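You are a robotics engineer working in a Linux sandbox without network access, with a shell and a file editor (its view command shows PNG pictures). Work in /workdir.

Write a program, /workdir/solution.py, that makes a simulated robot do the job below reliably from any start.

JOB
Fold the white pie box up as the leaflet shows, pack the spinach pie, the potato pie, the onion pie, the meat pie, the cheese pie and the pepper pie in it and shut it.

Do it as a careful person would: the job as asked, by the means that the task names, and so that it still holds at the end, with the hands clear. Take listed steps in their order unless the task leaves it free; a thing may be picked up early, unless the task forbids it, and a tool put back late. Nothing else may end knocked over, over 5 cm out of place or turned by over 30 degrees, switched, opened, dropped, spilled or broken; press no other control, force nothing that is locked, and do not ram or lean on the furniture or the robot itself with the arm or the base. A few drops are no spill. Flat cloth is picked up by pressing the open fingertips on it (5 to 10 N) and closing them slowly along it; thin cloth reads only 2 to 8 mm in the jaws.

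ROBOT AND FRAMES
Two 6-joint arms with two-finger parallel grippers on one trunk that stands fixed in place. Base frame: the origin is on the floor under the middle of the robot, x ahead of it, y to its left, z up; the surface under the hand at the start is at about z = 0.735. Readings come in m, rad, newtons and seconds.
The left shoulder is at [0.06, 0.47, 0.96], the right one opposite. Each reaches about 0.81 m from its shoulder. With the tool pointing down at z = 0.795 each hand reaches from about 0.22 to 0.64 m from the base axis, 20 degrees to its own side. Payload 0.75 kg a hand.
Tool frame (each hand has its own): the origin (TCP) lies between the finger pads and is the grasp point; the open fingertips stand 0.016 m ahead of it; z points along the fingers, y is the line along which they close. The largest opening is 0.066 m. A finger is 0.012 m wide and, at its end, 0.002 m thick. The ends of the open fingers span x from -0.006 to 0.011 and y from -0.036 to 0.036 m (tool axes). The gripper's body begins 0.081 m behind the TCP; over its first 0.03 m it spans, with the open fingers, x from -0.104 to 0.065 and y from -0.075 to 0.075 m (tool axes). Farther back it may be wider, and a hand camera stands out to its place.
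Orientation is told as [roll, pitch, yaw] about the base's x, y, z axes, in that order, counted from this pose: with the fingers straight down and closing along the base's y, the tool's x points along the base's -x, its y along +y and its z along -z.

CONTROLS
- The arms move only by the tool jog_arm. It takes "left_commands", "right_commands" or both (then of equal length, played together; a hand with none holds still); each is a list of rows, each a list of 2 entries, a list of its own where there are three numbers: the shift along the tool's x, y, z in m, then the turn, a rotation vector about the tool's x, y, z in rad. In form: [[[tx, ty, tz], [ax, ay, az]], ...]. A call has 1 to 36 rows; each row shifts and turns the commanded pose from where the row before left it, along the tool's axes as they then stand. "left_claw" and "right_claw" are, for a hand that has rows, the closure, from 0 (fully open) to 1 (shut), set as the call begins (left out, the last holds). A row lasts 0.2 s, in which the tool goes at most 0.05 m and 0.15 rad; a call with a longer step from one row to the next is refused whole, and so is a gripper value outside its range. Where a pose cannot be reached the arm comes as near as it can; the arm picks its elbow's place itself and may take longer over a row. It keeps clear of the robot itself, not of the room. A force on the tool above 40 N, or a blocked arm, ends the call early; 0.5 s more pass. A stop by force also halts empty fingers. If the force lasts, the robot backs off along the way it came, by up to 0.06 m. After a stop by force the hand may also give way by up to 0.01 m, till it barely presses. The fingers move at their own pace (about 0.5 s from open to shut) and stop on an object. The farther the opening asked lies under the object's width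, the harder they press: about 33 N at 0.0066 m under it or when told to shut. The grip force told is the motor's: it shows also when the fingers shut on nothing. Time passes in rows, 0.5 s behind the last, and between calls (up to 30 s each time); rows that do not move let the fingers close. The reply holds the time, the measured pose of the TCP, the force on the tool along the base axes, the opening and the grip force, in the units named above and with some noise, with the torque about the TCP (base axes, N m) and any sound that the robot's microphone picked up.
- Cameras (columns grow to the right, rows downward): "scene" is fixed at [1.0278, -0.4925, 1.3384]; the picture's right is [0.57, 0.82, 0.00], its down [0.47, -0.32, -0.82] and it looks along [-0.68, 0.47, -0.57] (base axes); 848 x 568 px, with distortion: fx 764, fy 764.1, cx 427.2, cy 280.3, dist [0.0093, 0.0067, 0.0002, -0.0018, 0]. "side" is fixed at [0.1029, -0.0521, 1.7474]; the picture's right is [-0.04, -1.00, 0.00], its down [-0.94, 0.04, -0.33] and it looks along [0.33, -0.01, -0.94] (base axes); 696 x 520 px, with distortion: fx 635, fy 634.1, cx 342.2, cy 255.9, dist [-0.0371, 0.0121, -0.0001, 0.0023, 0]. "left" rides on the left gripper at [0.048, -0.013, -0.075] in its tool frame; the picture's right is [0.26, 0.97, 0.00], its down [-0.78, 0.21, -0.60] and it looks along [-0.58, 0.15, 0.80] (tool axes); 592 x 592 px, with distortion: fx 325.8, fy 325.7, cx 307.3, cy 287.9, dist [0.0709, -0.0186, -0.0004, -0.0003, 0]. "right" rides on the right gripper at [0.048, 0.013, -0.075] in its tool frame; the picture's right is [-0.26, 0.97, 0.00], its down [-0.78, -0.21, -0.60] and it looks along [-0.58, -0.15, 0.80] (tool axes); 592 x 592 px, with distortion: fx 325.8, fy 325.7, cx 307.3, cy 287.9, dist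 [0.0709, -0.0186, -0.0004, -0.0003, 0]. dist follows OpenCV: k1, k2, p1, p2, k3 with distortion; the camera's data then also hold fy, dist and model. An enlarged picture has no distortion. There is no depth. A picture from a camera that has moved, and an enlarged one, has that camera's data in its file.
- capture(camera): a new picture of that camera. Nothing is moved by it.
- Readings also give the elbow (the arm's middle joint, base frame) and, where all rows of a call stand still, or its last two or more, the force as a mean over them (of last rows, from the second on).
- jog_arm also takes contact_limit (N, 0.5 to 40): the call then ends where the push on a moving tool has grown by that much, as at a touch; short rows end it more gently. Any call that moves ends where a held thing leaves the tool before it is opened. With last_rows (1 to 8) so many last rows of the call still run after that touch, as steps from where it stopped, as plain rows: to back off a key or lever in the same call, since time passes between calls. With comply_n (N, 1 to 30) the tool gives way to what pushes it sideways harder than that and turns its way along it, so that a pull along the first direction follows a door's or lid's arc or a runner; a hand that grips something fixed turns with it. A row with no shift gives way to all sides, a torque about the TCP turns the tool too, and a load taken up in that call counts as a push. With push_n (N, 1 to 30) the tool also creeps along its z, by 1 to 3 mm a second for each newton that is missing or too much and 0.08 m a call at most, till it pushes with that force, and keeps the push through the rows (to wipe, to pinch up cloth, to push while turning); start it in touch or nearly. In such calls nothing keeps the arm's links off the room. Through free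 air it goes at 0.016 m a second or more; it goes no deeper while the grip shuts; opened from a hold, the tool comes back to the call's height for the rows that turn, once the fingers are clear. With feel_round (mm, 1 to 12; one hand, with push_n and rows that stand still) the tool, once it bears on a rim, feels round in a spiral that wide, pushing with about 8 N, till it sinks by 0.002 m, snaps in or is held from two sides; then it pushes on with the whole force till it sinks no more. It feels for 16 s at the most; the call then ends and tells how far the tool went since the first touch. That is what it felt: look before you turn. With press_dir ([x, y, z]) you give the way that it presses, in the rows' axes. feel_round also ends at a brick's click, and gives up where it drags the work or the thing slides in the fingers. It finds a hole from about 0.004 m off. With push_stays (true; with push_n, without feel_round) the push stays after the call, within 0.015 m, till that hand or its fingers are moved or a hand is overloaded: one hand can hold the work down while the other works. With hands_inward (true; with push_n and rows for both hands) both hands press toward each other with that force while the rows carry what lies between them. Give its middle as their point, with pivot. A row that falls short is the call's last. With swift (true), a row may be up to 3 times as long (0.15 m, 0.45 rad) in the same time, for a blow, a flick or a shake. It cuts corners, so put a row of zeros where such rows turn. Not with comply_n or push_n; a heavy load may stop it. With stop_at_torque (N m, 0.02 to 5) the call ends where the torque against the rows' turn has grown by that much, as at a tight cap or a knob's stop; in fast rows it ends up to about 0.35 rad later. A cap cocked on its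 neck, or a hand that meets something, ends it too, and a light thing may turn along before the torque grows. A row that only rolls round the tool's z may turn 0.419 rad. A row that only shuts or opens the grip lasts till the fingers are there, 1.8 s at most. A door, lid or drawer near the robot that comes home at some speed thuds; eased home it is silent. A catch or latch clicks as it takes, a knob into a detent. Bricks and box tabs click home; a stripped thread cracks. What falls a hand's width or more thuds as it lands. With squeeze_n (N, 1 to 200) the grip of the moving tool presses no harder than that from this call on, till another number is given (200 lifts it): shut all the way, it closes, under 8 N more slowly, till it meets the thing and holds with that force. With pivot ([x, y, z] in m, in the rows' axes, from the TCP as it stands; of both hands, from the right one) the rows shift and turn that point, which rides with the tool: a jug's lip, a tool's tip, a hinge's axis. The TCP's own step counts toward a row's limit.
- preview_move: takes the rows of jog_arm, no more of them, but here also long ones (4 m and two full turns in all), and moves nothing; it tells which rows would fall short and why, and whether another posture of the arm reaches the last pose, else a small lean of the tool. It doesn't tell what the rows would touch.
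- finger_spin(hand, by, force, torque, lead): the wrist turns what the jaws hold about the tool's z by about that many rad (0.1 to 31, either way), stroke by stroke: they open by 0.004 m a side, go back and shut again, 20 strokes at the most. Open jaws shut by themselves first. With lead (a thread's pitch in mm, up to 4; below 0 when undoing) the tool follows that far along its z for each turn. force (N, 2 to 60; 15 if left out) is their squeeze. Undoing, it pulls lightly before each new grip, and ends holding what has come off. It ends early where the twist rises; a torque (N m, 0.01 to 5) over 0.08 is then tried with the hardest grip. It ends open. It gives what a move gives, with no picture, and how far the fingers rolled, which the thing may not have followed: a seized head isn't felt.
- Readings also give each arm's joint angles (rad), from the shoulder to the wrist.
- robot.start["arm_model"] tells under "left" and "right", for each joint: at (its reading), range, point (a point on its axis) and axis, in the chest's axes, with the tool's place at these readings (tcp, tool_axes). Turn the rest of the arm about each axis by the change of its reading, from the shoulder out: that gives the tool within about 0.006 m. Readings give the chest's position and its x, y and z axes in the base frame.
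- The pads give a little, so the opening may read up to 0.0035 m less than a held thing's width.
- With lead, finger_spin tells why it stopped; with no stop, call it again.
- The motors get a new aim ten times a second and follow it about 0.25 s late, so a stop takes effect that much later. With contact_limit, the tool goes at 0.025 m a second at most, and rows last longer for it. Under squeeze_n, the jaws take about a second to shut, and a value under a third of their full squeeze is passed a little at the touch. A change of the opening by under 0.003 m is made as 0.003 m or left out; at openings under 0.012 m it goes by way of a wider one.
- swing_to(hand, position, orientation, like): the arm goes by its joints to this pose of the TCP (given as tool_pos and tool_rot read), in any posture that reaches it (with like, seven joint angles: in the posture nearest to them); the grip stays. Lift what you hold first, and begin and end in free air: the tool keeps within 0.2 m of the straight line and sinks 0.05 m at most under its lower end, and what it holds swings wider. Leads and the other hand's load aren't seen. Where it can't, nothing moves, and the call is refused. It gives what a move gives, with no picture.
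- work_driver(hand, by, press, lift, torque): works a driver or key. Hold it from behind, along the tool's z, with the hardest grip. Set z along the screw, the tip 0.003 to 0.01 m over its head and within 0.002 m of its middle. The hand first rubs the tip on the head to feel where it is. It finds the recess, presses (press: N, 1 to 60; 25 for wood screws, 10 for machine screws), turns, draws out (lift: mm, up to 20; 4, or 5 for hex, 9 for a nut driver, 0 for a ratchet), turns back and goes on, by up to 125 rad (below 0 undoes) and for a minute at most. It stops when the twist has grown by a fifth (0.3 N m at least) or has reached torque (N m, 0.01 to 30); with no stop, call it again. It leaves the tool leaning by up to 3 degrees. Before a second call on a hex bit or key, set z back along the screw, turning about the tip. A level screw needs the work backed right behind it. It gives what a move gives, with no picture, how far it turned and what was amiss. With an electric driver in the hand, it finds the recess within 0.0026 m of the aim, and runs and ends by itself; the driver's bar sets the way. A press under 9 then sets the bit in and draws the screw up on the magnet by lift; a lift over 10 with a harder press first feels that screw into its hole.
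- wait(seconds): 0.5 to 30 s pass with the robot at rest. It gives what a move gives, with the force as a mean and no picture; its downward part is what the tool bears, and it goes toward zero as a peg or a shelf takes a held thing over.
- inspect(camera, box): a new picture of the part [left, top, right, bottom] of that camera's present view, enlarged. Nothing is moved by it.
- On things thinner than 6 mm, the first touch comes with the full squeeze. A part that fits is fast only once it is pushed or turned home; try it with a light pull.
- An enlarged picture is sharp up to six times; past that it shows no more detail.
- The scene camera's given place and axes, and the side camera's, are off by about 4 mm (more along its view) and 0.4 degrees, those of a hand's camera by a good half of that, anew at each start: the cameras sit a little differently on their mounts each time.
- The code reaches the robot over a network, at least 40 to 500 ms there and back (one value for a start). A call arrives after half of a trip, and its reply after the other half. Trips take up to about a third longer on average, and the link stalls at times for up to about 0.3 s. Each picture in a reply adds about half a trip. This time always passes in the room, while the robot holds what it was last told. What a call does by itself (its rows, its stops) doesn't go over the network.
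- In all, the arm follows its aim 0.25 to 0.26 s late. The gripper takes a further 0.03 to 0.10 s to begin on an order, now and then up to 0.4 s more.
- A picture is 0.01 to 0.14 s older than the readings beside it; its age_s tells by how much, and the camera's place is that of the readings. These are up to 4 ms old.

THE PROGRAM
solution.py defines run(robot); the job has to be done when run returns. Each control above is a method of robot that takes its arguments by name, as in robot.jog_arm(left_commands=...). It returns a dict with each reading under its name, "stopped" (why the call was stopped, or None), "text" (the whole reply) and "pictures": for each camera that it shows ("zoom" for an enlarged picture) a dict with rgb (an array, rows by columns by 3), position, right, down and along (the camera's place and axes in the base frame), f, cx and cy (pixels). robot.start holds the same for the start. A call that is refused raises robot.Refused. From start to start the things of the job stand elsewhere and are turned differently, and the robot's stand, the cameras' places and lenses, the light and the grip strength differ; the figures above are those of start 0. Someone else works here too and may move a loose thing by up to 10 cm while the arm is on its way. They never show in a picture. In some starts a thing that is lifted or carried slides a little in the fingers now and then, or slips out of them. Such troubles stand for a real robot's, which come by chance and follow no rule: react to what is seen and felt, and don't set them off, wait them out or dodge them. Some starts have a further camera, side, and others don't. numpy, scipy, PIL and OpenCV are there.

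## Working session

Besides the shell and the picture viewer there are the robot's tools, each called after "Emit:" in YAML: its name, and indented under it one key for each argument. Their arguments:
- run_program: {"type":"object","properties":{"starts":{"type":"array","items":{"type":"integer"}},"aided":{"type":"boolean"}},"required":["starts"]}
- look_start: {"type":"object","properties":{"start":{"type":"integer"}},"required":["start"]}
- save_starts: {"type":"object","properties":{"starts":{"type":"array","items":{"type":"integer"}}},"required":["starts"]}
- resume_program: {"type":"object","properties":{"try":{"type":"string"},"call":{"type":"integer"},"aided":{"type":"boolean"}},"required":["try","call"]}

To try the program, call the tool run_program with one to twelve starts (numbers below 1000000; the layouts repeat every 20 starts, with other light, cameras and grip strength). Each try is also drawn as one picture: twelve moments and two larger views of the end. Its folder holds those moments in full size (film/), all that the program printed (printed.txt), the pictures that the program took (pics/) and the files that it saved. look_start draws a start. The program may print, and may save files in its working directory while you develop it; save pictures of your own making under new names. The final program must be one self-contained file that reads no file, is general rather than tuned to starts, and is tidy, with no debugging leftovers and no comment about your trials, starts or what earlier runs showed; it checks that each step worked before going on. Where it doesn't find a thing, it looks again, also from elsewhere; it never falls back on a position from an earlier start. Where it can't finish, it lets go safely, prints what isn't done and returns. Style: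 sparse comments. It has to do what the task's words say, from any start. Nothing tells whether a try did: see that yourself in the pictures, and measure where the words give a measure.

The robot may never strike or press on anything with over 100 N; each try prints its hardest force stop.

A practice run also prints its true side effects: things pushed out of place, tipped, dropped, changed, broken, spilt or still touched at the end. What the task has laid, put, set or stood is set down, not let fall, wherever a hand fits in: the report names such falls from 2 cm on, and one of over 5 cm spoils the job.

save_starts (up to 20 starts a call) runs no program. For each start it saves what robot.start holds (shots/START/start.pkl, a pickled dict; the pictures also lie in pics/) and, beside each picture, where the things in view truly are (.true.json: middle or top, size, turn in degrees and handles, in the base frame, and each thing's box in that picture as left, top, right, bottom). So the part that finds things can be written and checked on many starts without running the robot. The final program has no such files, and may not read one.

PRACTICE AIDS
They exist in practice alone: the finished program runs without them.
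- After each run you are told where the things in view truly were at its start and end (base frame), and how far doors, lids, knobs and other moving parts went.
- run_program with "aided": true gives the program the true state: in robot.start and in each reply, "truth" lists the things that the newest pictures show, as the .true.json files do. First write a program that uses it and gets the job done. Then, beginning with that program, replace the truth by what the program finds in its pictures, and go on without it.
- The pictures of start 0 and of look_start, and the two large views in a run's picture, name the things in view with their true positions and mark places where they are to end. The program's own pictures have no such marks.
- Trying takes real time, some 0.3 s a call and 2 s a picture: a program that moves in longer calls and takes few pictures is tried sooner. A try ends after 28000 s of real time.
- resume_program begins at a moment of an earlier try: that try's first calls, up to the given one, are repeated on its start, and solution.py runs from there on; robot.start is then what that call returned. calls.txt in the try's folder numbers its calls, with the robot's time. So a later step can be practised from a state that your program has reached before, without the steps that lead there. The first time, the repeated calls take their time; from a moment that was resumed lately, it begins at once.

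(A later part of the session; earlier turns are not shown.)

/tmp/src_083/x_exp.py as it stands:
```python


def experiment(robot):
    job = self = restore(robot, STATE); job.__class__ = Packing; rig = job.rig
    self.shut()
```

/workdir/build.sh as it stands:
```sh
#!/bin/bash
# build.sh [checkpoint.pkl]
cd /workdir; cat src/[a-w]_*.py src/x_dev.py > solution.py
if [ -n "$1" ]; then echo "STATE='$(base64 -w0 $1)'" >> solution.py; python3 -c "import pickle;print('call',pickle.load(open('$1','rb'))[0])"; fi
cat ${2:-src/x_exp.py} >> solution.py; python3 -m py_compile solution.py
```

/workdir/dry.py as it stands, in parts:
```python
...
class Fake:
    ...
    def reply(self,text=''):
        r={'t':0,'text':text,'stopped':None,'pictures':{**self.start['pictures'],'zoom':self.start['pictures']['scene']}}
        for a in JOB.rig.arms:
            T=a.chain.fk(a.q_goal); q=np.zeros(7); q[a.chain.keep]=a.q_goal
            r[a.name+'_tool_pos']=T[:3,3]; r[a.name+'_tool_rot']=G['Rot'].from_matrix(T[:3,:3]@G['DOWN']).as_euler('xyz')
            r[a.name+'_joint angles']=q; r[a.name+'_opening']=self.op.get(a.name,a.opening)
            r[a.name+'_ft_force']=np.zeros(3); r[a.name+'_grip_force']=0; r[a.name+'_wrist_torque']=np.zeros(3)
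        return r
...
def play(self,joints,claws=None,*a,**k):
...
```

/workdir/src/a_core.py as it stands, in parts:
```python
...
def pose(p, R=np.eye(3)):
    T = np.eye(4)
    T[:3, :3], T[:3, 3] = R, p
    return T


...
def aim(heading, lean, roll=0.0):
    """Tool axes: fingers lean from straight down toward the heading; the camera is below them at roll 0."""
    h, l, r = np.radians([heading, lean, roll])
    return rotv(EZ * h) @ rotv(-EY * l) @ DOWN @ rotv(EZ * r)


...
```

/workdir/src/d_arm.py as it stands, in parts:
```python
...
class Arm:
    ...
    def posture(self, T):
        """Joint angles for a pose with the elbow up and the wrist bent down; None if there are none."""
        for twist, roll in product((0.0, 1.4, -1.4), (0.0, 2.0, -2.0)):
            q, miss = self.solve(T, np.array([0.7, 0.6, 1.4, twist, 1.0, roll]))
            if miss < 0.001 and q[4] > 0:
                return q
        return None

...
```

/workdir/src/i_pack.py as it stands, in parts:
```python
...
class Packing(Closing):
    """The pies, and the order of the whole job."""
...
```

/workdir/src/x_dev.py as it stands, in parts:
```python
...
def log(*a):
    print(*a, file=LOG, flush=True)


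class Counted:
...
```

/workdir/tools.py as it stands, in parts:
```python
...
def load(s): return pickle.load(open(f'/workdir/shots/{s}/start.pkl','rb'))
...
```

```bash
cd /workdir && cat src/x_dev.py src/x_exp.py; ls runs | tail -8; ls runs/086*
```

```text
import pickle, base64, time, io, traceback
from PIL import Image
LOG = open('log.txt', 'w')
np.set_printoptions(suppress=True, precision=2, linewidth=200)
PEEK = True


def log(*a):
    print(*a, file=LOG, flush=True)


class Counted:
    def __init__(self, robot, n=0):
        self.robot, self.n, self.start, self.Refused, self.truth, self.t = robot, n, robot.start, robot.Refused, {}, 0

    def __getattr__(self, name):
        def call(**kw):
            r = getattr(self.robot, name)(**kw)
            self.n += 1
            self.t = r.get('t', self.t)
            for t in r.get('truth') or []:
                self.truth[t['name'].replace('white pie box', '').strip()] = dict(t, n=self.n)
            heard = [l for l in r['text'].splitlines() if any(w in l.lower() for w in ('sound', 'hear', 'click', 'thud', 'crack'))]
            if heard:
                log('#', self.n, heard)
            return r
        return call


OWN = ('Job', 'Folding', 'Closing', 'Packing', 'Rig', 'Arm', 'Chain', 'View')


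def checkpoint(job, name):
    robot, job.rig.robot = job.rig.robot, None
    reply, job.rig.reply = job.rig.reply, None
    for v in job.fixed.values():
        v.rgb = None

    class P(pickle.Pickler):
        def persistent_id(self, o):
            return o.__name__ if isinstance(o, type) and globals().get(o.__name__) is o and o.__name__ in OWN else None
    f = io.BytesIO()
    P(f, 2).dump(job)
    pickle.dump((robot.n, f.getvalue()), open(f'ck_{name}.pkl', 'wb'))
    job.rig.robot, job.rig.reply = robot, reply
    log('CHECKPOINT', name, robot.n, 't', round(robot.t))


def restore(robot, text):
    class U(pickle.Unpickler):
        def persistent_load(self, name):
            return globals()[name]
    n, blob = pickle.loads(base64.b64decode(text))
    job = U(io.BytesIO(blob)).load()
    job.rig.robot, job.rig.reply = Counted(robot, n), robot.start
    return job


NAMES = {'front wall': 'front', 'wall top': 'top', 'inner wall': 'inner', 'back wall': 'back', 'lid': 'lid', 'lid flap': 'lip'}
for _s, _n in ((-1, 'left'), (1, 'right')):
    NAMES.update({_n + ' side': ('side', _s), _n + ' front ear': ('ear', _s), _n + ' back ear': ('heel', _s), _n + ' lid wing': ('wing', _s)})


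def short(state, least=1.5):
    out = []
    for k, v in state.items():
        v = v * (1000 if k in ('x', 'y', 'rise') else 1)
        if abs(v) > least or k in ('x', 'y', 'yaw'):
            out.append(f"{k if isinstance(k, str) else k[0] + '-+'[k[1] > 0]}={v:.0f}")
    return ' '.join(out)


def truestate(job, truth=None, n=None):
    if truth is None:
        truth, n = job.rig.robot.truth, job.rig.robot.n
    if '' not in truth or truth['']['n'] < n - 6:
        return {}
    t = truth['']
    state = {NAMES[k]: v['now'] for k, v in truth.items() if k in NAMES and v['n'] >= n - 4}
    base = {**job.state, **state}
    parts = [(NAMES[k], np.array(v['pivot'])) for k, v in truth.items() if k in NAMES and v['n'] >= t['n'] - 3 and
             (NAMES[k] in ('front', 'top', 'inner', 'back', 'lid', 'lip') or NAMES[k][0] == 'side')]
    keys = ('x', 'y', 'yaw', 'roll', 'pitch')

    def misfit(x):
        F = placed({**base, **dict(zip(keys, x)), 'rise': x[5]})
        R = F['floor'][:3, :3]
        return np.r_[np.concatenate([F['floor'][:3, 3] - t['centre']] + [apply(F[k], PANELS[k][1][0]) - p for k, p in parts]) * 1000,
                     (x[2] - t['yaw']) * (t['tilt'] < 30), (np.degrees(np.arccos(min(1, R[2, 2]))) - t['tilt']) * (t['tilt'] > 0), np.array(x[3:5]) * (3 if t['tilt'] == 0 else 0.001)]
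    x = least_squares(misfit, [*t['centre'][:2], t['yaw'], base.get('roll', 0) + .01, base.get('pitch', 0) + .01, 0], x_scale=[.001, .001, 1, 1, 1, .001], max_nfev=12).x
    state = {**dict(zip(keys, x)), 'rise': x[5] if x[5] > 0.0015 else 0, **state}
    if t['tilt'] == 0:
        state.update(roll=0, pitch=0)
    return state


def peek(job, tag, centre=(0, 0, 0), span=0.2, cam='side'):
    """Enlarged picture round a point of the box, and the true angles."""
    r = job.rig.robot
    if not PEEK:
        return log('@', r.n, tag)
    cam = cam if cam in job.fixed else 'scene'
    v = job.fixed[cam]
    Q = apply(inv(v.T), apply(job.box, np.array(centre) / 1000))
    c, w = v.pixels(Q), v.f[0] * span / Q[2]
    box = [int(max(0, c[0] - w)), int(max(0, c[1] - w * .75)), int(min(v.size[0], c[0] + w)), int(min(v.size[1], c[1] + w * .75))]
    try:
        im = r.inspect(camera=cam, box=box)['pictures']['zoom']['rgb'].copy()
    except r.Refused:
        return log('@', r.n, tag, 'no picture')
    cv2.putText(im, f'{r.n} {tag}', (5, 22), 0, 0.7, (0, 255, 0), 2)
    Image.fromarray(im).save(f'peek_{r.n:04d}.jpg', quality=88)
    log('@', r.n, tag, '|', short(truestate(job)))


def where(job, arm, point=FINGER):
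    return (apply(inv(job.box) @ arm.at, point) * 1000).round().astype(int)


def log_stop(reply):
    if reply['stopped']:
        log('STOPPED', reply['stopped'][:200])


def packed_view(v, camera):
    return dict(png=cv2.imencode('.png', v.rgb)[1], f=v.f, c=v.c, dist=v.dist, T=v.T, camera=camera)


def log_look(job, arm, sights, state, spread, match):
    r = job.rig.robot
    true = truestate(job)
    count, share = match.count, match.share
    log('look', r.n, arm.name[0], f'{count:.0f} {share:.2f}', 'CHG', short({k: match.state[k] - state[k] for k in spread}, 3.5),
        *(('ERR', short({k: match.state[k] - true[k] for k in spread if k in true}, 3.5)) if true else ('NOW', short(match.state))))
    pickle.dump(dict(views=[dict(packed_view(s.view, s.camera), slack=s.slack[[0, 3]]) for s in sights], arm=arm.name, n=r.n, state=dict(state), spread=spread,
                     got=match.state, share=share, true=true, held=bool(job.held)), open(f'rec_{r.n:04d}.pkl', 'wb'))


def log_pies(job, tag, pies):
    r, out = job.rig.robot, []
    true = {k[:-4]: t for k, t in r.truth.items() if k.endswith(' pie') and t['n'] >= r.n - 6}
    for pie in pies:
        text = f'{pie.name[:3]}({pie.score:.2f} ' + ('%.0f,%.0f' % tuple(job.in_box(pie.place) * 1000) if tag == 'in box' else '%.0f,%.0f' % tuple(pie.place * 1000))
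        if true:
            name = min(true, key=lambda k: np.linalg.norm(true[k]['centre'][:2] - pie.place))
            text += ' e%.0f,%.0f' % tuple((pie.place - true[name]['centre'][:2]) * 1000) + ('' if name == pie.name else ' IS ' + name) + (f' tilt{true[name]["tilt"]}' if true[name]['tilt'] > 5 else '')
        out.append(text + ')')
    log('pies', r.n, tag, *out)
    for k, counter in enumerate({id(p.counter): p.counter for p in pies}.values()):
        pickle.dump(dict(view=packed_view(counter.view, counter.camera), true=true, tag=tag, state=dict(job.state)), open(f'pie_{r.n:04d}_{k}.pkl', 'wb'))


def run(robot):
    try:
        experiment(robot)
    except Exception:
        log(traceback.format_exc())
        print('EXC')


def experiment(robot):
    if 'STATE' in globals():
        job = restore(robot, STATE)
    else:
        job = Packing(Counted(robot))
        job.done = 0
    stages = job.stages()
    for k in range(job.done, min(len(stages), globals().get('UNTIL', 99))):
        name, act, doubtful = stages[k]
        log('STAGE', k, name)
        reason = job.achieve(act, doubtful)
        if reason:
            return print('STOP', k, reason)
        job.done = k + 1
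        log('STATE', short(job.state))
        checkpoint(job, f'{k + 1}')
    job.park(job.left, job.right)
    print('DONE')
086_start46
086_start48
086_start49
086_start50
086_start51
086_start52
086_start56
086_start67
runs/086_start46:
calls.txt
ck_1.pkl
ck_2.pkl
ck_3.pkl
ck_4.pkl
ck_5.pkl
ck_6.pkl
ck_7.pkl
ck_8.pkl
ck_9.pkl
film
film.png
log.txt
peek_0089.jpg
peek_0108.jpg
peek_0132.jpg
peek_0142.jpg
peek_0161.jpg
peek_0174.jpg
peek_0202.jpg
peek_0206.jpg
peek_0210.jpg
peek_0227.jpg
peek_0369.jpg
peek_0405.jpg
peek_0434.jpg
peek_0462.jpg
peek_0490.jpg
peek_0517.jpg
peek_0545.jpg
peek_0566.jpg
peek_0570.jpg
peek_0577.jpg
peek_0580.jpg
peek_0602.jpg
peek_0605.jpg
pics
pie_0386_0.pkl
pie_0386_1.pkl
pie_0389_0.pkl
pie_0391_0.pkl
pie_0412_0.pkl
pie_0414_0.pkl
pie_0417_0.pkl
pie_0419_0.pkl
pie_0441_0.pkl
pie_0443_0.pkl
pie_0446_0.pkl
pie_0448_0.pkl
pie_0469_0.pkl
pie_0471_0.pkl
pie_0474_0.pkl
pie_0476_0.pkl
pie_0497_0.pkl
pie_0499_0.pkl
pie_0502_0.pkl
pie_0504_0.pkl
pie_0524_0.pkl
pie_0526_0.pkl
pie_0529_0.pkl
pie_0531_0.pkl
pie_0552_0.pkl
printed.txt
rec_0045.pkl
rec_0055.pkl
rec_0065.pkl
rec_0075.pkl
rec_0085.pkl
rec_0100.pkl
rec_0104.pkl
rec_0120.pkl
rec_0128.pkl
rec_0138.pkl
rec_0150.pkl
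rec_0157.pkl
rec_0170.pkl
rec_0182.pkl
rec_0187.pkl
rec_0194.pkl
rec_0218.pkl
rec_0237.pkl
rec_0242.pkl
rec_0250.pkl
rec_0262.pkl
rec_0274.pkl
rec_0287.pkl
rec_0291.pkl
rec_0307.pkl
rec_0311.pkl
rec_0327.pkl
rec_0331.pkl
rec_0345.pkl
rec_0354.pkl
rec_0365.pkl
rec_0377.pkl
rec_0381.pkl
rec_0401.pkl
rec_0411.pkl
rec_0430.pkl
rec_0440.pkl
rec_0458.pkl
rec_0468.pkl
rec_0486.pkl
rec_0496.pkl
rec_0513.pkl
rec_0523.pkl
rec_0541.pkl
rec_0551.pkl
rec_0557.pkl
rec_0585.pkl
rec_0593.pkl
rec_0598.pkl
rec_0610.pkl
solution.py

runs/086_start48:
calls.txt
ck_1.pkl
ck_2.pkl
ck_3.pkl
ck_4.pkl
ck_5.pkl
ck_6.pkl
ck_7.pkl
ck_8.pkl
ck_9.pkl
film
film.png
log.txt
peek_0083.jpg
peek_0102.jpg
peek_0126.jpg
peek_0136.jpg
peek_0155.jpg
peek_0168.jpg
peek_0196.jpg
peek_0200.jpg
peek_0204.jpg
peek_0220.jpg
peek_0222.jpg
peek_0364.jpg
peek_0404.jpg
peek_0432.jpg
peek_0459.jpg
peek_0486.jpg
peek_0514.jpg
peek_0542.jpg
peek_0564.jpg
peek_0568.jpg
peek_0575.jpg
peek_0578.jpg
peek_0600.jpg
peek_0603.jpg
pics
pie_0383_0.pkl
pie_0383_1.pkl
pie_0383_2.pkl
pie_0386_0.pkl
pie_0388_0.pkl
pie_0411_0.pkl
pie_0413_0.pkl
pie_0416_0.pkl
pie_0418_0.pkl
pie_0439_0.pkl
pie_0441_0.pkl
pie_0444_0.pkl
pie_0446_0.pkl
pie_0466_0.pkl
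pie_0468_0.pkl
pie_0471_0.pkl
pie_0473_0.pkl
pie_0493_0.pkl
pie_0495_0.pkl
pie_0498_0.pkl
pie_0500_0.pkl
pie_0521_0.pkl
pie_0523_0.pkl
pie_0526_0.pkl
pie_0528_0.pkl
pie_0549_0.pkl
printed.txt
rec_0045.pkl
rec_0055.pkl
rec_0059.pkl
rec_0069.pkl
rec_0079.pkl
rec_0094.pkl
rec_0098.pkl
rec_0114.pkl
rec_0122.pkl
rec_0132.pkl
rec_0144.pkl
rec_0151.pkl
rec_0164.pkl
rec_0176.pkl
rec_0181.pkl
rec_0188.pkl
rec_0212.pkl
rec_0232.pkl
rec_0237.pkl
rec_0245.pkl
rec_0257.pkl
rec_0269.pkl
rec_0282.pkl
rec_0286.pkl
rec_0302.pkl
rec_0306.pkl
rec_0322.pkl
rec_0326.pkl
rec_0340.pkl
rec_0349.pkl
rec_0360.pkl
rec_0372.pkl
rec_0376.pkl
rec_0400.pkl
rec_0410.pkl
rec_0428.pkl
rec_0438.pkl
rec_0455.pkl
rec_0465.pkl
rec_0482.pkl
rec_0492.pkl
rec_0510.pkl
rec_0520.pkl
rec_0538.pkl
rec_0548.pkl
rec_0554.pkl
rec_0583.pkl
rec_0591.pkl
rec_0596.pkl
rec_0608.pkl
solution.py

runs/086_start49:
calls.txt
ck_1.pkl
ck_2.pkl
ck_3.pkl
ck_4.pkl
ck_5.pkl
ck_6.pkl
ck_7.pkl
ck_8.pkl
ck_9.pkl
film
film.png
log.txt
peek_0083.jpg
peek_0102.jpg
peek_0126.jpg
peek_0136.jpg
peek_0155.jpg
peek_0168.jpg
peek_0196.jpg
peek_0200.jpg
peek_0204.jpg
peek_0221.jpg
peek_0363.jpg
peek_0402.jpg
peek_0429.jpg
peek_0459.jpg
peek_0486.jpg
peek_0513.jpg
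peek_0540.jpg
peek_0562.jpg
peek_0566.jpg
peek_0573.jpg
peek_0576.jpg
pics
pie_0382_0.pkl
pie_0382_1.pkl
pie_0382_2.pkl
pie_0385_0.pkl
pie_0387_0.pkl
pie_0409_0.pkl
pie_0411_0.pkl
pie_0414_0.pkl
pie_0416_0.pkl
pie_0436_0.pkl
pie_0438_0.pkl
pie_0441_0.pkl
pie_0443_0.pkl
pie_0466_0.pkl
pie_0468_0.pkl
pie_0471_0.pkl
pie_0473_0.pkl
pie_0493_0.pkl
pie_0495_0.pkl
pie_0498_0.pkl
pie_0500_0.pkl
pie_0520_0.pkl
pie_0522_0.pkl
pie_0525_0.pkl
pie_0527_0.pkl
pie_0547_0.pkl
printed.txt
rec_0045.pkl
rec_0055.pkl
rec_0059.pkl
rec_0069.pkl
rec_0079.pkl
rec_0094.pkl
rec_0098.pkl
rec_0114.pkl
rec_0122.pkl
rec_0132.pkl
rec_0144.pkl
rec_0151.pkl
rec_0164.pkl
rec_0176.pkl
rec_0181.pkl
rec_0188.pkl
rec_0212.pkl
rec_0231.pkl
rec_0236.pkl
rec_0244.pkl
rec_0256.pkl
rec_0268.pkl
rec_0281.pkl
rec_0285.pkl
rec_0301.pkl
rec_0305.pkl
rec_0321.pkl
rec_0325.pkl
rec_0339.pkl
rec_0348.pkl
rec_0359.pkl
rec_0371.pkl
rec_0375.pkl
rec_0398.pkl
rec_0408.pkl
rec_0425.pkl
rec_0435.pkl
rec_0455.pkl
rec_0465.pkl
rec_0482.pkl
rec_0492.pkl
rec_0509.pkl
rec_0519.pkl
rec_0536.pkl
rec_0546.pkl
rec_0552.pkl
rec_0581.pkl
solution.py

runs/086_start50:
calls.txt
ck_1.pkl
ck_2.pkl
ck_3.pkl
ck_4.pkl
ck_5.pkl
ck_6.pkl
ck_7.pkl
ck_8.pkl
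ck_9.pkl
film
film.png
log.txt
peek_0117.jpg
peek_0132.jpg
peek_0156.jpg
peek_0166.jpg
peek_0185.jpg
peek_0198.jpg
peek_0226.jpg
peek_0230.jpg
peek_0234.jpg
peek_0251.jpg
peek_0393.jpg
peek_0427.jpg
peek_0459.jpg
peek_0489.jpg
peek_0516.jpg
peek_0546.jpg
peek_0574.jpg
peek_0597.jpg
peek_0601.jpg
peek_0608.jpg
peek_0611.jpg
peek_0633.jpg
peek_0636.jpg
pics
pie_0408_0.pkl
pie_0411_0.pkl
pie_0413_0.pkl
pie_0434_0.pkl
pie_0438_0.pkl
pie_0438_1.pkl
pie_0441_0.pkl
pie_0443_0.pkl
pie_0466_0.pkl
pie_0470_0.pkl
pie_0470_1.pkl
pie_0473_0.pkl
pie_0475_0.pkl
pie_0496_0.pkl
pie_0498_0.pkl
pie_0501_0.pkl
pie_0503_0.pkl
pie_0523_0.pkl
pie_0525_0.pkl
pie_0528_0.pkl
pie_0530_0.pkl
pie_0553_0.pkl
pie_0555_0.pkl
pie_0558_0.pkl
pie_0560_0.pkl
pie_0581_0.pkl
printed.txt
rec_0069.pkl
rec_0079.pkl
rec_0083.pkl
rec_0093.pkl
rec_0103.pkl
rec_0113.pkl
rec_0128.pkl
rec_0144.pkl
rec_0152.pkl
rec_0162.pkl
rec_0174.pkl
rec_0181.pkl
rec_0194.pkl
rec_0206.pkl
rec_0211.pkl
rec_0218.pkl
rec_0242.pkl
rec_0261.pkl
rec_0266.pkl
rec_0274.pkl
rec_0286.pkl
rec_0298.pkl
rec_0311.pkl
rec_0315.pkl
rec_0331.pkl
rec_0335.pkl
rec_0351.pkl
rec_0355.pkl
rec_0369.pkl
rec_0378.pkl
rec_0389.pkl
rec_0401.pkl
rec_0405.pkl
rec_0423.pkl
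rec_0433.pkl
rec_0455.pkl
rec_0465.pkl
rec_0485.pkl
rec_0495.pkl
rec_0512.pkl
rec_0522.pkl
rec_0542.pkl
rec_0552.pkl
rec_0570.pkl
rec_0580.pkl
rec_0586.pkl
rec_0616.pkl
rec_0624.pkl
rec_0629.pkl
rec_0641.pkl
solution.py

runs/086_start51:
calls.txt
ck_1.pkl
ck_2.pkl
ck_3.pkl
ck_4.pkl
ck_5.pkl
ck_6.pkl
ck_7.pkl
ck_8.pkl
ck_9.pkl
film
film.png
log.txt
peek_0079.jpg
peek_0098.jpg
peek_0122.jpg
peek_0132.jpg
peek_0151.jpg
peek_0164.jpg
peek_0192.jpg
peek_0196.jpg
peek_0200.jpg
peek_0216.jpg
peek_0384.jpg
peek_0423.jpg
peek_0472.jpg
peek_0508.jpg
peek_0535.jpg
peek_0563.jpg
peek_0591.jpg
peek_0612.jpg
peek_0616.jpg
peek_0623.jpg
peek_0626.jpg
pics
pie_0403_0.pkl
pie_0403_1.pkl
pie_0403_2.pkl
pie_0406_0.pkl
pie_0408_0.pkl
pie_0430_0.pkl
pie_0432_0.pkl
pie_0435_0.pkl
pie_0442_0.pkl
pie_0450_0.pkl
pie_0450_1.pkl
pie_0450_2.pkl
pie_0453_0.pkl
pie_0455_0.pkl
pie_0479_0.pkl
pie_0487_0.pkl
pie_0487_1.pkl
pie_0487_2.pkl
pie_0490_0.pkl
pie_0492_0.pkl
pie_0515_0.pkl
pie_0517_0.pkl
pie_0520_0.pkl
pie_0522_0.pkl
pie_0542_0.pkl
pie_0544_0.pkl
pie_0547_0.pkl
pie_0549_0.pkl
pie_0570_0.pkl
pie_0572_0.pkl
pie_0575_0.pkl
pie_0577_0.pkl
pie_0598_0.pkl
printed.txt
rec_0045.pkl
rec_0055.pkl
rec_0065.pkl
rec_0075.pkl
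rec_0090.pkl
rec_0094.pkl
rec_0110.pkl
rec_0118.pkl
rec_0128.pkl
rec_0140.pkl
rec_0147.pkl
rec_0160.pkl
rec_0172.pkl
rec_0177.pkl
rec_0184.pkl
rec_0208.pkl
rec_0226.pkl
rec_0231.pkl
rec_0247.pkl
rec_0251.pkl
rec_0257.pkl
rec_0265.pkl
rec_0277.pkl
rec_0289.pkl
rec_0302.pkl
rec_0306.pkl
rec_0322.pkl
rec_0326.pkl
rec_0342.pkl
rec_0346.pkl
rec_0360.pkl
rec_0369.pkl
rec_0380.pkl
rec_0392.pkl
rec_0396.pkl
rec_0419.pkl
rec_0429.pkl
rec_0441.pkl
rec_0468.pkl
rec_0478.pkl
rec_0504.pkl
rec_0514.pkl
rec_0531.pkl
rec_0541.pkl
rec_0559.pkl
rec_0569.pkl
rec_0587.pkl
rec_0597.pkl
rec_0603.pkl
rec_0631.pkl
solution.py

runs/086_start52:
calls.txt
ck_1.pkl
ck_2.pkl
ck_3.pkl
ck_4.pkl
ck_5.pkl
ck_6.pkl
ck_7.pkl
ck_8.pkl
ck_9.pkl
film
film.png
log.txt
peek_0087.jpg
peek_0106.jpg
peek_0130.jpg
peek_0140.jpg
peek_0159.jpg
peek_0172.jpg
peek_0200.jpg
peek_0204.jpg
peek_0208.jpg
peek_0223.jpg
peek_0225.jpg
peek_0367.jpg
peek_0405.jpg
peek_0432.jpg
peek_0466.jpg
peek_0494.jpg
peek_0521.jpg
peek_0548.jpg
peek_0570.jpg
peek_0574.jpg
peek_0581.jpg
peek_0584.jpg
pics
pie_0386_0.pkl
pie_0386_1.pkl
pie_0389_0.pkl
pie_0391_0.pkl
pie_0412_0.pkl
pie_0414_0.pkl
pie_0417_0.pkl
pie_0419_0.pkl
pie_0439_0.pkl
pie_0447_0.pkl
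pie_0447_1.pkl
pie_0450_0.pkl
pie_0452_0.pkl
pie_0473_0.pkl
pie_0475_0.pkl
pie_0478_0.pkl
pie_0480_0.pkl
pie_0501_0.pkl
pie_0503_0.pkl
pie_0506_0.pkl
pie_0508_0.pkl
pie_0528_0.pkl
pie_0530_0.pkl
pie_0533_0.pkl
pie_0535_0.pkl
pie_0555_0.pkl
printed.txt
rec_0045.pkl
rec_0055.pkl
rec_0059.pkl
rec_0069.pkl
rec_0079.pkl
rec_0083.pkl
rec_0098.pkl
rec_0102.pkl
rec_0118.pkl
rec_0126.pkl
rec_0136.pkl
rec_0148.pkl
rec_0155.pkl
rec_0168.pkl
rec_0180.pkl
rec_0185.pkl
rec_0192.pkl
rec_0216.pkl
rec_0235.pkl
rec_0240.pkl
rec_0248.pkl
rec_0260.pkl
rec_0272.pkl
rec_0285.pkl
rec_0289.pkl
rec_0305.pkl
rec_0309.pkl
rec_0325.pkl
rec_0329.pkl
rec_0343.pkl
rec_0352.pkl
rec_0363.pkl
rec_0375.pkl
rec_0379.pkl
rec_0401.pkl
rec_0411.pkl
rec_0428.pkl
rec_0438.pkl
rec_0462.pkl
rec_0472.pkl
rec_0490.pkl
rec_0500.pkl
rec_0517.pkl
rec_0527.pkl
rec_0544.pkl
rec_0554.pkl
rec_0560.pkl
rec_0589.pkl
solution.py

runs/086_start56:
calls.txt
ck_1.pkl
ck_2.pkl
ck_3.pkl
ck_4.pkl
ck_5.pkl
ck_6.pkl
ck_7.pkl
ck_8.pkl
ck_9.pkl
film
film.png
log.txt
peek_0083.jpg
peek_0102.jpg
peek_0126.jpg
peek_0136.jpg
peek_0155.jpg
peek_0168.jpg
peek_0196.jpg
peek_0200.jpg
peek_0204.jpg
peek_0221.jpg
peek_0223.jpg
peek_0365.jpg
peek_0401.jpg
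peek_0430.jpg
peek_0458.jpg
peek_0485.jpg
peek_0512.jpg
peek_0540.jpg
peek_0563.jpg
peek_0567.jpg
peek_0574.jpg
peek_0577.jpg
pics
pie_0382_0.pkl
pie_0382_1.pkl
pie_0385_0.pkl
pie_0387_0.pkl
pie_0408_0.pkl
pie_0410_0.pkl
pie_0413_0.pkl
pie_0415_0.pkl
pie_0437_0.pkl
pie_0439_0.pkl
pie_0442_0.pkl
pie_0444_0.pkl
pie_0465_0.pkl
pie_0467_0.pkl
pie_0470_0.pkl
pie_0472_0.pkl
pie_0492_0.pkl
pie_0494_0.pkl
pie_0497_0.pkl
pie_0499_0.pkl
pie_0519_0.pkl
pie_0521_0.pkl
pie_0524_0.pkl
pie_0526_0.pkl
pie_0547_0.pkl
printed.txt
rec_0045.pkl
rec_0055.pkl
rec_0059.pkl
rec_0069.pkl
rec_0079.pkl
rec_0094.pkl
rec_0098.pkl
rec_0114.pkl
rec_0122.pkl
rec_0132.pkl
rec_0144.pkl
rec_0151.pkl
rec_0164.pkl
rec_0176.pkl
rec_0181.pkl
rec_0188.pkl
rec_0212.pkl
rec_0233.pkl
rec_0238.pkl
rec_0246.pkl
rec_0258.pkl
rec_0270.pkl
rec_0283.pkl
rec_0287.pkl
rec_0303.pkl
rec_0307.pkl
rec_0323.pkl
rec_0327.pkl
rec_0341.pkl
rec_0350.pkl
rec_0361.pkl
rec_0373.pkl
rec_0377.pkl
rec_0397.pkl
rec_0407.pkl
rec_0426.pkl
rec_0436.pkl
rec_0454.pkl
rec_0464.pkl
rec_0481.pkl
rec_0491.pkl
rec_0508.pkl
rec_0518.pkl
rec_0536.pkl
rec_0546.pkl
rec_0552.pkl
rec_0582.pkl
solution.py

runs/086_start67:
calls.txt
ck_1.pkl
ck_2.pkl
ck_3.pkl
ck_4.pkl
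ck_5.pkl
ck_6.pkl
ck_7.pkl
film
film.png
log.txt
peek_0089.jpg
peek_0108.jpg
peek_0132.jpg
peek_0142.jpg
peek_0161.jpg
peek_0174.jpg
peek_0202.jpg
peek_0206.jpg
peek_0210.jpg
peek_0227.jpg
peek_0373.jpg
peek_0412.jpg
peek_0447.jpg
pics
pie_0394_0.pkl
pie_0394_1.pkl
pie_0394_2.pkl
pie_0397_0.pkl
pie_0399_0.pkl
pie_0419_0.pkl
pie_0429_0.pkl
pie_0429_1.pkl
pie_0429_2.pkl
pie_0429_3.pkl
pie_0432_0.pkl
pie_0434_0.pkl
pie_0454_0.pkl
pie_0464_0.pkl
pie_0464_1.pkl
pie_0464_2.pkl
pie_0467_0.pkl
pie_0474_0.pkl
pie_0484_0.pkl
pie_0484_1.pkl
pie_0484_2.pkl
pie_0484_3.pkl
pie_0487_0.pkl
pie_0494_0.pkl
pie_0504_0.pkl
pie_0504_1.pkl
pie_0504_2.pkl
pie_0504_3.pkl
pie_0507_0.pkl
pie_0514_0.pkl
pie_0524_0.pkl
pie_0524_1.pkl
pie_0524_2.pkl
pie_0524_3.pkl
pie_0527_0.pkl
pie_0534_0.pkl
pie_0544_0.pkl
pie_0544_1.pkl
pie_0544_2.pkl
pie_0544_3.pkl
pie_0547_0.pkl
pie_0554_0.pkl
pie_0564_0.pkl
pie_0564_1.pkl
pie_0564_2.pkl
pie_0564_3.pkl
pie_0567_0.pkl
pie_0574_0.pkl
pie_0584_0.pkl
pie_0584_1.pkl
pie_0584_2.pkl
pie_0584_3.pkl
pie_0587_0.pkl
pie_0594_0.pkl
pie_0604_0.pkl
pie_0604_1.pkl
pie_0604_2.pkl
pie_0604_3.pkl
pie_0607_0.pkl
pie_0614_0.pkl
pie_0624_0.pkl
pie_0624_1.pkl
pie_0624_2.pkl
pie_0624_3.pkl
pie_0627_0.pkl
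pie_0634_0.pkl
pie_0644_0.pkl
pie_0644_1.pkl
pie_0644_2.pkl
pie_0644_3.pkl
pie_0647_0.pkl
pie_0654_0.pkl
pie_0664_0.pkl
pie_0664_1.pkl
pie_0664_2.pkl
pie_0664_3.pkl
pie_0667_0.pkl
pie_0674_0.pkl
pie_0684_0.pkl
pie_0684_1.pkl
pie_0684_2.pkl
pie_0684_3.pkl
pie_0687_0.pkl
pie_0694_0.pkl
pie_0704_0.pkl
pie_0704_1.pkl
pie_0704_2.pkl
pie_0707_0.pkl
pie_0714_0.pkl
pie_0724_0.pkl
pie_0724_1.pkl
pie_0724_2.pkl
pie_0724_3.pkl
pie_0727_0.pkl
pie_0749_0.pkl
pie_0757_0.pkl
pie_0757_1.pkl
pie_0757_2.pkl
pie_0760_0.pkl
pie_0767_0.pkl
pie_0777_0.pkl
pie_0777_1.pkl
pie_0777_2.pkl
pie_0777_3.pkl
pie_0780_0.pkl
pie_0787_0.pkl
pie_0797_0.pkl
pie_0797_1.pkl
pie_0797_2.pkl
pie_0797_3.pkl
pie_0800_0.pkl
pie_0807_0.pkl
pie_0817_0.pkl
pie_0817_1.pkl
pie_0817_2.pkl
pie_0817_3.pkl
pie_0820_0.pkl
pie_0827_0.pkl
pie_0837_0.pkl
pie_0837_1.pkl
pie_0837_2.pkl
pie_0837_3.pkl
pie_0840_0.pkl
pie_0847_0.pkl
pie_0857_0.pkl
pie_0857_1.pkl
pie_0857_2.pkl
pie_0857_3.pkl
pie_0860_0.pkl
pie_0867_0.pkl
pie_0877_0.pkl
pie_0877_1.pkl
pie_0877_2.pkl
pie_0877_3.pkl
pie_0880_0.pkl
pie_0887_0.pkl
pie_0897_0.pkl
pie_0897_1.pkl
pie_0897_2.pkl
pie_0897_3.pkl
pie_0900_0.pkl
pie_0907_0.pkl
pie_0917_0.pkl
pie_0917_1.pkl
pie_0917_2.pkl
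pie_0917_3.pkl
pie_0920_0.pkl
pie_0927_0.pkl
pie_0937_0.pkl
pie_0937_1.pkl
pie_0937_2.pkl
pie_0937_3.pkl
pie_0937_4.pkl
pie_0940_0.pkl
pie_0947_0.pkl
pie_0957_0.pkl
pie_0957_1.pkl
pie_0957_2.pkl
pie_0960_0.pkl
pie_0967_0.pkl
pie_0977_0.pkl
pie_0977_1.pkl
pie_0977_2.pkl
pie_0977_3.pkl
pie_0980_0.pkl
pie_0987_0.pkl
pie_0997_0.pkl
pie_0997_1.pkl
pie_0997_2.pkl
pie_0997_3.pkl
pie_1000_0.pkl
pie_1007_0.pkl
pie_1017_0.pkl
pie_1017_1.pkl
pie_1017_2.pkl
pie_1017_3.pkl
pie_1020_0.pkl
pie_1027_0.pkl
pie_1037_0.pkl
pie_1037_1.pkl
pie_1037_2.pkl
pie_1037_3.pkl
pie_1040_0.pkl
pie_1047_0.pkl
pie_1057_0.pkl
pie_1057_1.pkl
pie_1057_2.pkl
pie_1057_3.pkl
pie_1060_0.pkl
pie_1077_0.pkl
pie_1085_0.pkl
pie_1085_1.pkl
pie_1085_2.pkl
pie_1088_0.pkl
pie_1095_0.pkl
pie_1105_0.pkl
pie_1105_1.pkl
pie_1105_2.pkl
pie_1105_3.pkl
pie_1105_4.pkl
pie_1108_0.pkl
pie_1115_0.pkl
pie_1125_0.pkl
pie_1125_1.pkl
pie_1125_2.pkl
pie_1125_3.pkl
pie_1128_0.pkl
pie_1135_0.pkl
pie_1145_0.pkl
pie_1145_1.pkl
pie_1145_2.pkl
pie_1145_3.pkl
pie_1145_4.pkl
pie_1148_0.pkl
pie_1155_0.pkl
pie_1165_0.pkl
pie_1165_1.pkl
pie_1165_2.pkl
pie_1165_3.pkl
pie_1168_0.pkl
pie_1175_0.pkl
pie_1185_0.pkl
pie_1185_1.pkl
pie_1185_2.pkl
pie_1188_0.pkl
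pie_1195_0.pkl
pie_1205_0.pkl
pie_1205_1.pkl
pie_1205_2.pkl
pie_1208_0.pkl
pie_1215_0.pkl
pie_1225_0.pkl
pie_1225_1.pkl
pie_1225_2.pkl
pie_1225_3.pkl
pie_1228_0.pkl
pie_1235_0.pkl
pie_1245_0.pkl
pie_1245_1.pkl
pie_1245_2.pkl
pie_1245_3.pkl
pie_1248_0.pkl
pie_1255_0.pkl
pie_1265_0.pkl
pie_1265_1.pkl
pie_1265_2.pkl
pie_1265_3.pkl
pie_1268_0.pkl
pie_1275_0.pkl
pie_1285_0.pkl
pie_1285_1.pkl
pie_1285_2.pkl
pie_1285_3.pkl
pie_1288_0.pkl
pie_1295_0.pkl
pie_1305_0.pkl
pie_1305_1.pkl
pie_1305_2.pkl
pie_1305_3.pkl
pie_1305_4.pkl
pie_1308_0.pkl
pie_1315_0.pkl
pie_1325_0.pkl
pie_1325_1.pkl
pie_1325_2.pkl
pie_1325_3.pkl
pie_1328_0.pkl
pie_1335_0.pkl
pie_1345_0.pkl
pie_1345_1.pkl
pie_1345_2.pkl
pie_1345_3.pkl
pie_1348_0.pkl
pie_1355_0.pkl
pie_1365_0.pkl
pie_1365_1.pkl
pie_1365_2.pkl
pie_1365_3.pkl
pie_1365_4.pkl
pie_1368_0.pkl
pie_1375_0.pkl
pie_1385_0.pkl
pie_1385_1.pkl
pie_1385_2.pkl
pie_1385_3.pkl
pie_1388_0.pkl
pie_1405_0.pkl
pie_1413_0.pkl
pie_1413_1.pkl
pie_1413_2.pkl
pie_1416_0.pkl
pie_1423_0.pkl
pie_1433_0.pkl
pie_1433_1.pkl
pie_1433_2.pkl
pie_1433_3.pkl
pie_1436_0.pkl
pie_1443_0.pkl
pie_1453_0.pkl
pie_1453_1.pkl
pie_1453_2.pkl
pie_1453_3.pkl
pie_1456_0.pkl
pie_1463_0.pkl
pie_1473_0.pkl
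pie_1473_1.pkl
pie_1473_2.pkl
pie_1473_3.pkl
pie_1476_0.pkl
pie_1483_0.pkl
pie_1493_0.pkl
pie_1493_1.pkl
pie_1493_2.pkl
pie_1493_3.pkl
pie_1496_0.pkl
pie_1503_0.pkl
pie_1513_0.pkl
pie_1513_1.pkl
pie_1513_2.pkl
pie_1516_0.pkl
pie_1523_0.pkl
pie_1533_0.pkl
pie_1533_1.pkl
pie_1533_2.pkl
pie_1533_3.pkl
pie_1533_4.pkl
pie_1536_0.pkl
pie_1543_0.pkl
pie_1553_0.pkl
pie_1553_1.pkl
pie_1553_2.pkl
pie_1553_3.pkl
pie_1556_0.pkl
pie_1563_0.pkl
pie_1573_0.pkl
pie_1573_1.pkl
pie_1573_2.pkl
pie_1573_3.pkl
pie_1576_0.pkl
pie_1583_0.pkl
pie_1593_0.pkl
pie_1593_1.pkl
pie_1593_2.pkl
pie_1593_3.pkl
pie_1596_0.pkl
pie_1603_0.pkl
pie_1613_0.pkl
pie_1613_1.pkl
pie_1613_2.pkl
pie_1613_3.pkl
pie_1616_0.pkl
pie_1623_0.pkl
pie_1633_0.pkl
pie_1633_1.pkl
pie_1633_2.pkl
pie_1633_3.pkl
pie_1636_0.pkl
pie_1643_0.pkl
pie_1653_0.pkl
pie_1653_1.pkl
pie_1653_2.pkl
pie_1656_0.pkl
pie_1663_0.pkl
pie_1673_0.pkl
pie_1673_1.pkl
pie_1673_2.pkl
pie_1673_3.pkl
pie_1676_0.pkl
pie_1683_0.pkl
pie_1693_0.pkl
pie_1693_1.pkl
pie_1693_2.pkl
pie_1693_3.pkl
pie_1696_0.pkl
pie_1703_0.pkl
pie_1713_0.pkl
pie_1713_1.pkl
pie_1713_2.pkl
pie_1713_3.pkl
pie_1716_0.pkl
printed.txt
rec_0045.pkl
rec_0055.pkl
rec_0065.pkl
rec_0075.pkl
rec_0085.pkl
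rec_0100.pkl
rec_0104.pkl
rec_0120.pkl
rec_0128.pkl
rec_0138.pkl
rec_0150.pkl
rec_0157.pkl
rec_0170.pkl
rec_0182.pkl
rec_0187.pkl
rec_0194.pkl
rec_0218.pkl
rec_0237.pkl
rec_0242.pkl
rec_0250.pkl
rec_0262.pkl
rec_0266.pkl
rec_0278.pkl
rec_0291.pkl
rec_0295.pkl
rec_0311.pkl
rec_0315.pkl
rec_0331.pkl
rec_0335.pkl
rec_0349.pkl
rec_0358.pkl
rec_0369.pkl
rec_0381.pkl
rec_0385.pkl
rec_0408.pkl
rec_0418.pkl
rec_0443.pkl
rec_0453.pkl
rec_0473.pkl
rec_0493.pkl
rec_0513.pkl
rec_0533.pkl
rec_0553.pkl
rec_0573.pkl
rec_0593.pkl
rec_0613.pkl
rec_0633.pkl
rec_0653.pkl
rec_0673.pkl
rec_0693.pkl
rec_0713.pkl
rec_0743.pkl
rec_0748.pkl
rec_0766.pkl
rec_0786.pkl
rec_0806.pkl
rec_0826.pkl
rec_0846.pkl
rec_0866.pkl
rec_0886.pkl
rec_0906.pkl
rec_0926.pkl
rec_0946.pkl
rec_0966.pkl
rec_0986.pkl
rec_1006.pkl
rec_1026.pkl
rec_1046.pkl
rec_1071.pkl
rec_1076.pkl
rec_1094.pkl
rec_1114.pkl
rec_1134.pkl
rec_1154.pkl
rec_1174.pkl
rec_1194.pkl
rec_1214.pkl
rec_1234.pkl
rec_1254.pkl
rec_1274.pkl
rec_1294.pkl
rec_1314.pkl
rec_1334.pkl
rec_1354.pkl
rec_1374.pkl
rec_1399.pkl
rec_1404.pkl
rec_1422.pkl
rec_1442.pkl
rec_1462.pkl
rec_1482.pkl
rec_1502.pkl
rec_1522.pkl
rec_1542.pkl
rec_1562.pkl
rec_1582.pkl
rec_1602.pkl
rec_1622.pkl
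rec_1642.pkl
rec_1662.pkl
rec_1682.pkl
rec_1702.pkl
solution.py
```

```bash
cd /workdir && head -14 runs/086_start50/log.txt | cut -c1-260; head -12 runs/086_start50/calls.txt | cut -c1-330; cat src/a_core.py | sed -n 55,120p
```

```text
STAGE 0 measuring the flat box
STOPPED stopped in row 6 (left hand): the force on the tool passed its limit at 40 N (the readings are from after the stop); the commanded pose is now the measured one
TROUBLE a hand ran into something
STOPPED stopped in row 4 (left hand): the force on the tool passed its limit at 40 N (the readings are from after the stop); the commanded pose is now the measured one
STOPPED stopped in row 5 (left hand): the force on the tool passed its limit at 40 N (the readings are from after the stop); the commanded pose is now the measured one
TROUBLE a hand ran into something
STOPPED stopped in row 5 (left hand): the force on the tool passed its limit at 40 N (the readings are from after the stop); the commanded pose is now the measured one
STOPPED stopped in row 5 (left hand): the force on the tool passed its limit at 40 N (the readings are from after the stop); the commanded pose is now the measured one
TROUBLE a hand ran into something
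left 7 x=452 y=26 yaw=16
right 7 x=457 y=37 yaw=17
cal 0.8232296426915849 [[-13.96   0.14   5.13  24.86 -64.52 -33.08  -0.11   2.92  -0.94   4.87  -3.66   1.38  -0.15   0.19   0.05  -0.96  -0.4    0.11]
 [-16.79   6.23 -15.14  77.8  -43.86  16.82   0.11  -2.92   1.98   4.2    0.74  -1.38  -0.01  -0.28  -0.03   0.36  -1.08   0.05]]
scene 621 0.88
1 0.3 s capture
2 0.8 s capture
3 3.5 s jog_arm
4 5.6 s jog_arm
5 7.1 s jog_arm
6 8.6 s jog_arm
7 10.2 s jog_arm
8 11.6 s jog_arm
9 11.9 s capture
10 12.5 s capture
11 14.0 s jog_arm
12 15.8 s jog_arm
    return T @ pose(-EZ * distance)


def blend(A, B, s):
    return pose(A[:3, 3] + s * (B[:3, 3] - A[:3, 3]), A[:3, :3] @ rotv(s * logr(A[:3, :3].T @ B[:3, :3])))


def line(A, B, step=0.03, turn=0.12):
    n = max(np.linalg.norm(B[:3, 3] - A[:3, 3]) / step, np.linalg.norm(logr(A[:3, :3].T @ B[:3, :3])) / turn)
    n = max(1, int(np.ceil(n - 1e-9)))
    return [blend(A, B, (i + 1) / n) for i in range(n)]


def grid(centre, half, cell):
    steps = np.arange(-half, half + cell / 2, cell)
    return np.stack(np.meshgrid(steps, steps), -1) + centre


def apart(A, B):
    return np.linalg.norm(A[:3, 3] - B[:3, 3])


def aim(heading, lean, roll=0.0):
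    """Tool axes: fingers lean from straight down toward the heading; the camera is below them at roll 0."""
    h, l, r = np.radians([heading, lean, roll])
    return rotv(EZ * h) @ rotv(-EY * l) @ DOWN @ rotv(EZ * r)


class Chain:
    """Kinematics of one arm from the robot's own description."""

    def __init__(self, model, chest):
        keep = [0, 1, 3, 4, 5, 6]
        self.keep = keep
        self.at = np.array(model['at'])[keep]
        self.range = np.array(model['range'])[keep]
        self.point = np.array(model['point'])[keep] + chest
        self.axis = np.array([unit(model['axis'][i]) for i in keep])
        u, _, vt = np.linalg.svd(np.array(model['tool_axes']).T)
        self.home = pose(np.array(model['tcp']) + chest, u @ vt)

    def frames(self, q):
        T, pts, axes = np.eye(4), [], []
        for p, a, d in zip(self.point, self.axis, q - self.at):
            pts.append(apply(T, p))
            axes.append(T[:3, :3] @ a)
            T = T @ turn_about(p, a, d)
        return T @ self.home, np.array(pts), np.array(axes)

    def fk(self, q):
        return self.frames(q)[0]

    def jac(self, q):
        T, pts, axes = self.frames(q)
        return T, np.vstack([np.cross(axes, T[:3, 3] - pts).T, axes.T])

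    def ik(self, goal, q):
        q = np.array(q, float)
        for _ in range(60):
            T, J = self.jac(q)
            e = np.r_[goal[:3, 3] - T[:3, 3], logr(goal[:3, :3] @ T[:3, :3].T)]
            if np.abs(e).max() < 1e-4:
                break
            d = J.T @ np.linalg.solve(J @ J.T + 1e-4 * np.eye(6), e)
            q = np.clip(q + d * min(1, 0.3 / np.abs(d).max()), *self.range.T)
        return q, np.abs(e).max()
```

```bash
cd /workdir && python3 - <<'E'
import pickle,numpy as np
for s in range(20):
    d=pickle.load(open(f'shots/{s}/start.pkl','rb'))
    print(s,np.round(d['left_tool_pos'],2),np.round(d['left_joint angles'],2),np.round(d['right_tool_pos'],2),np.round(d['right_joint angles'],2), np.round(d['chest position'],3))
E
```

```text
0 [0.35 0.01 1.01] [1.   0.92 0.   0.26 0.   1.97 1.  ] [ 0.4  -0.41  0.98] [ 0.19 -0.02  0.    1.85  0.    1.32  0.18] [ 0.   -0.    0.96]
1 [ 0.35 -0.01  0.98] [1.02 0.92 0.   0.37 0.   1.87 1.02] [ 0.37 -0.46  1.03] [ 0.02 -0.15  0.    1.84  0.    1.47  0.01] [-0.   -0.    0.96]
2 [ 0.29 -0.01  0.99] [1.13 0.72 0.   0.69 0.   1.74 1.13] [ 0.35 -0.29  1.06] [ 0.55 -0.06  0.    1.63  0.    1.58  0.55] [0.   0.   0.96]
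3 [0.35 0.03 0.99] [0.99 0.69 0.   0.75 0.   1.71 0.98] [ 0.41 -0.36  1.03] [0.3  0.02 0.   1.64 0.   1.49 0.3 ] [ 0.   -0.    0.96]
4 [0.29 0.04 1.05] [1.09 0.5  0.   0.87 0.   1.78 1.08] [ 0.35 -0.37  0.98] [ 0.33 -0.14  0.    1.98  0.    1.3   0.33] [ 0.   -0.    0.96]
5 [ 0.29 -0.05  0.94] [1.16 0.87 0.   0.61 0.   1.69 1.16] [ 0.39 -0.44  1.05] [ 0.08 -0.1   0.    1.72  0.    1.53  0.08] [ 0.   -0.    0.96]
6 [0.35 0.02 0.99] [0.99 0.73 0.   0.69 0.   1.74 0.99] [ 0.42 -0.43  1.01] [ 0.12  0.03  0.    1.7  -0.    1.42  0.12] [0.   0.   0.96]
7 [0.35 0.03 0.97] [0.98 0.66 0.   0.87 0.   1.63 0.98] [ 0.41 -0.31  1.01] [0.44 0.11 0.   1.59 0.   1.46 0.44] [-0.    0.    0.96]
8 [0.35 0.06 1.01] [0.96 0.56 0.   0.9  0.   1.69 0.96] [ 0.36 -0.3   1.06] [ 0.52 -0.05  0.    1.63 -0.    1.57  0.52] [-0.    0.    0.96]
9 [0.35 0.02 0.97] [0.99 0.71 0.   0.79 0.   1.66 0.99] [ 0.41 -0.44  1.02] [ 0.1  -0.01  0.    1.73  0.    1.43  0.1 ] [ 0.   -0.    0.96]
10 [ 0.29 -0.    1.05] [1.12 0.74 0.   0.47 0.   1.94 1.12] [ 0.32 -0.34  1.04] [ 0.47 -0.22  0.    1.88 -0.    1.49  0.47] [ 0.   -0.    0.96]
11 [0.35 0.03 0.98] [0.99 0.68 0.   0.82 0.   1.66 0.98] [ 0.41 -0.33  1.02] [0.38 0.07 0.   1.6  0.   1.48 0.37] [0.   0.   0.96]
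12 [0.35 0.02 1.01] [1.   0.78 0.   0.52 0.   1.86 0.99] [ 0.36 -0.39  1.  ] [ 0.26 -0.13  0.    1.93  0.    1.35  0.26] [ 0.   -0.    0.96]
13 [0.29 0.03 1.06] [1.09 0.57 0.   0.72 0.   1.87 1.09] [ 0.42 -0.33  1.  ] [0.36 0.12 0.   1.61 0.   1.42 0.36] [-0.   -0.    0.96]
14 [0.35 0.04 1.01] [0.98 0.65 0.   0.76 0.   1.75 0.97] [ 0.35 -0.34  1.02] [ 0.41 -0.12  0.    1.83  0.    1.43  0.41] [-0.   -0.    0.96]
15 [0.35 0.03 0.99] [0.98 0.68 0.   0.78 0.   1.7  0.98] [ 0.33 -0.29  1.02] [ 0.58 -0.09  0.    1.8   0.    1.44  0.58] [0.   0.   0.96]
16 [0.35 0.02 1.  ] [0.99 0.75 0.   0.6  0.   1.81 0.99] [ 0.32 -0.34  1.04] [ 0.46 -0.21  0.    1.86 -0.    1.5   0.46] [ 0.   -0.    0.96]
17 [0.35 0.03 1.02] [0.99 0.71 0.   0.63 0.   1.81 0.98] [ 0.35 -0.39  1.02] [ 0.26 -0.18  0.    1.91  0.    1.42  0.25] [-0.   -0.    0.96]
18 [0.35 0.02 0.98] [0.99 0.71 0.   0.76 0.   1.69 0.99] [ 0.35 -0.42  1.03] [ 0.18 -0.18  0.    1.88 -0.    1.45  0.18] [-0.   -0.    0.96]
19 [0.35 0.03 1.02] [0.98 0.71 0.   0.61 0.   1.83 0.98] [ 0.41 -0.33  1.07] [0.38 0.05 0.   1.48 0.   1.62 0.38] [ 0.   -0.    0.96]
```

```bash
cd /workdir && cat > /tmp/exp50.py <<'E'


def experiment(robot):
    job = Packing(Counted(robot))
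    rig, arm = job.rig, job.left
    def show(tag):
        r = rig.reply
        log(tag, 'q', np.array(r['left_joint angles']), 'cmd', arm.q_cmd, 'F', r['left_ft_force'], 'M', r['left_wrist_torque'], 'p', r['left_tool_pos'], 'el', r['left_elbow'], r['stopped'] if 'stopped' in r else '')
    show('start')
    log(arm.chain.range)
    T = pose([0.33, 0.08, 0.98], aim(-15, 5))
    q = arm.posture(T)
    log('goal', q)
    n = int(np.max(np.abs(q - arm.q_goal) / [0.06, 0.06, 0.08, 0.12, 0.12, 0.12])) + 1
    qs = list(np.linspace(arm.q_goal, q, n + 1)[1:])
    for k, qq in enumerate(qs):
        try:
            rig.play({arm: [qq]}, rest=0)
        except Trouble as t:
            log(t)
        show(k)
    log(rig.reply['text'])
    print('DONE')
E
./build.sh "" /tmp/exp50.py
```

```text
(no output)
```

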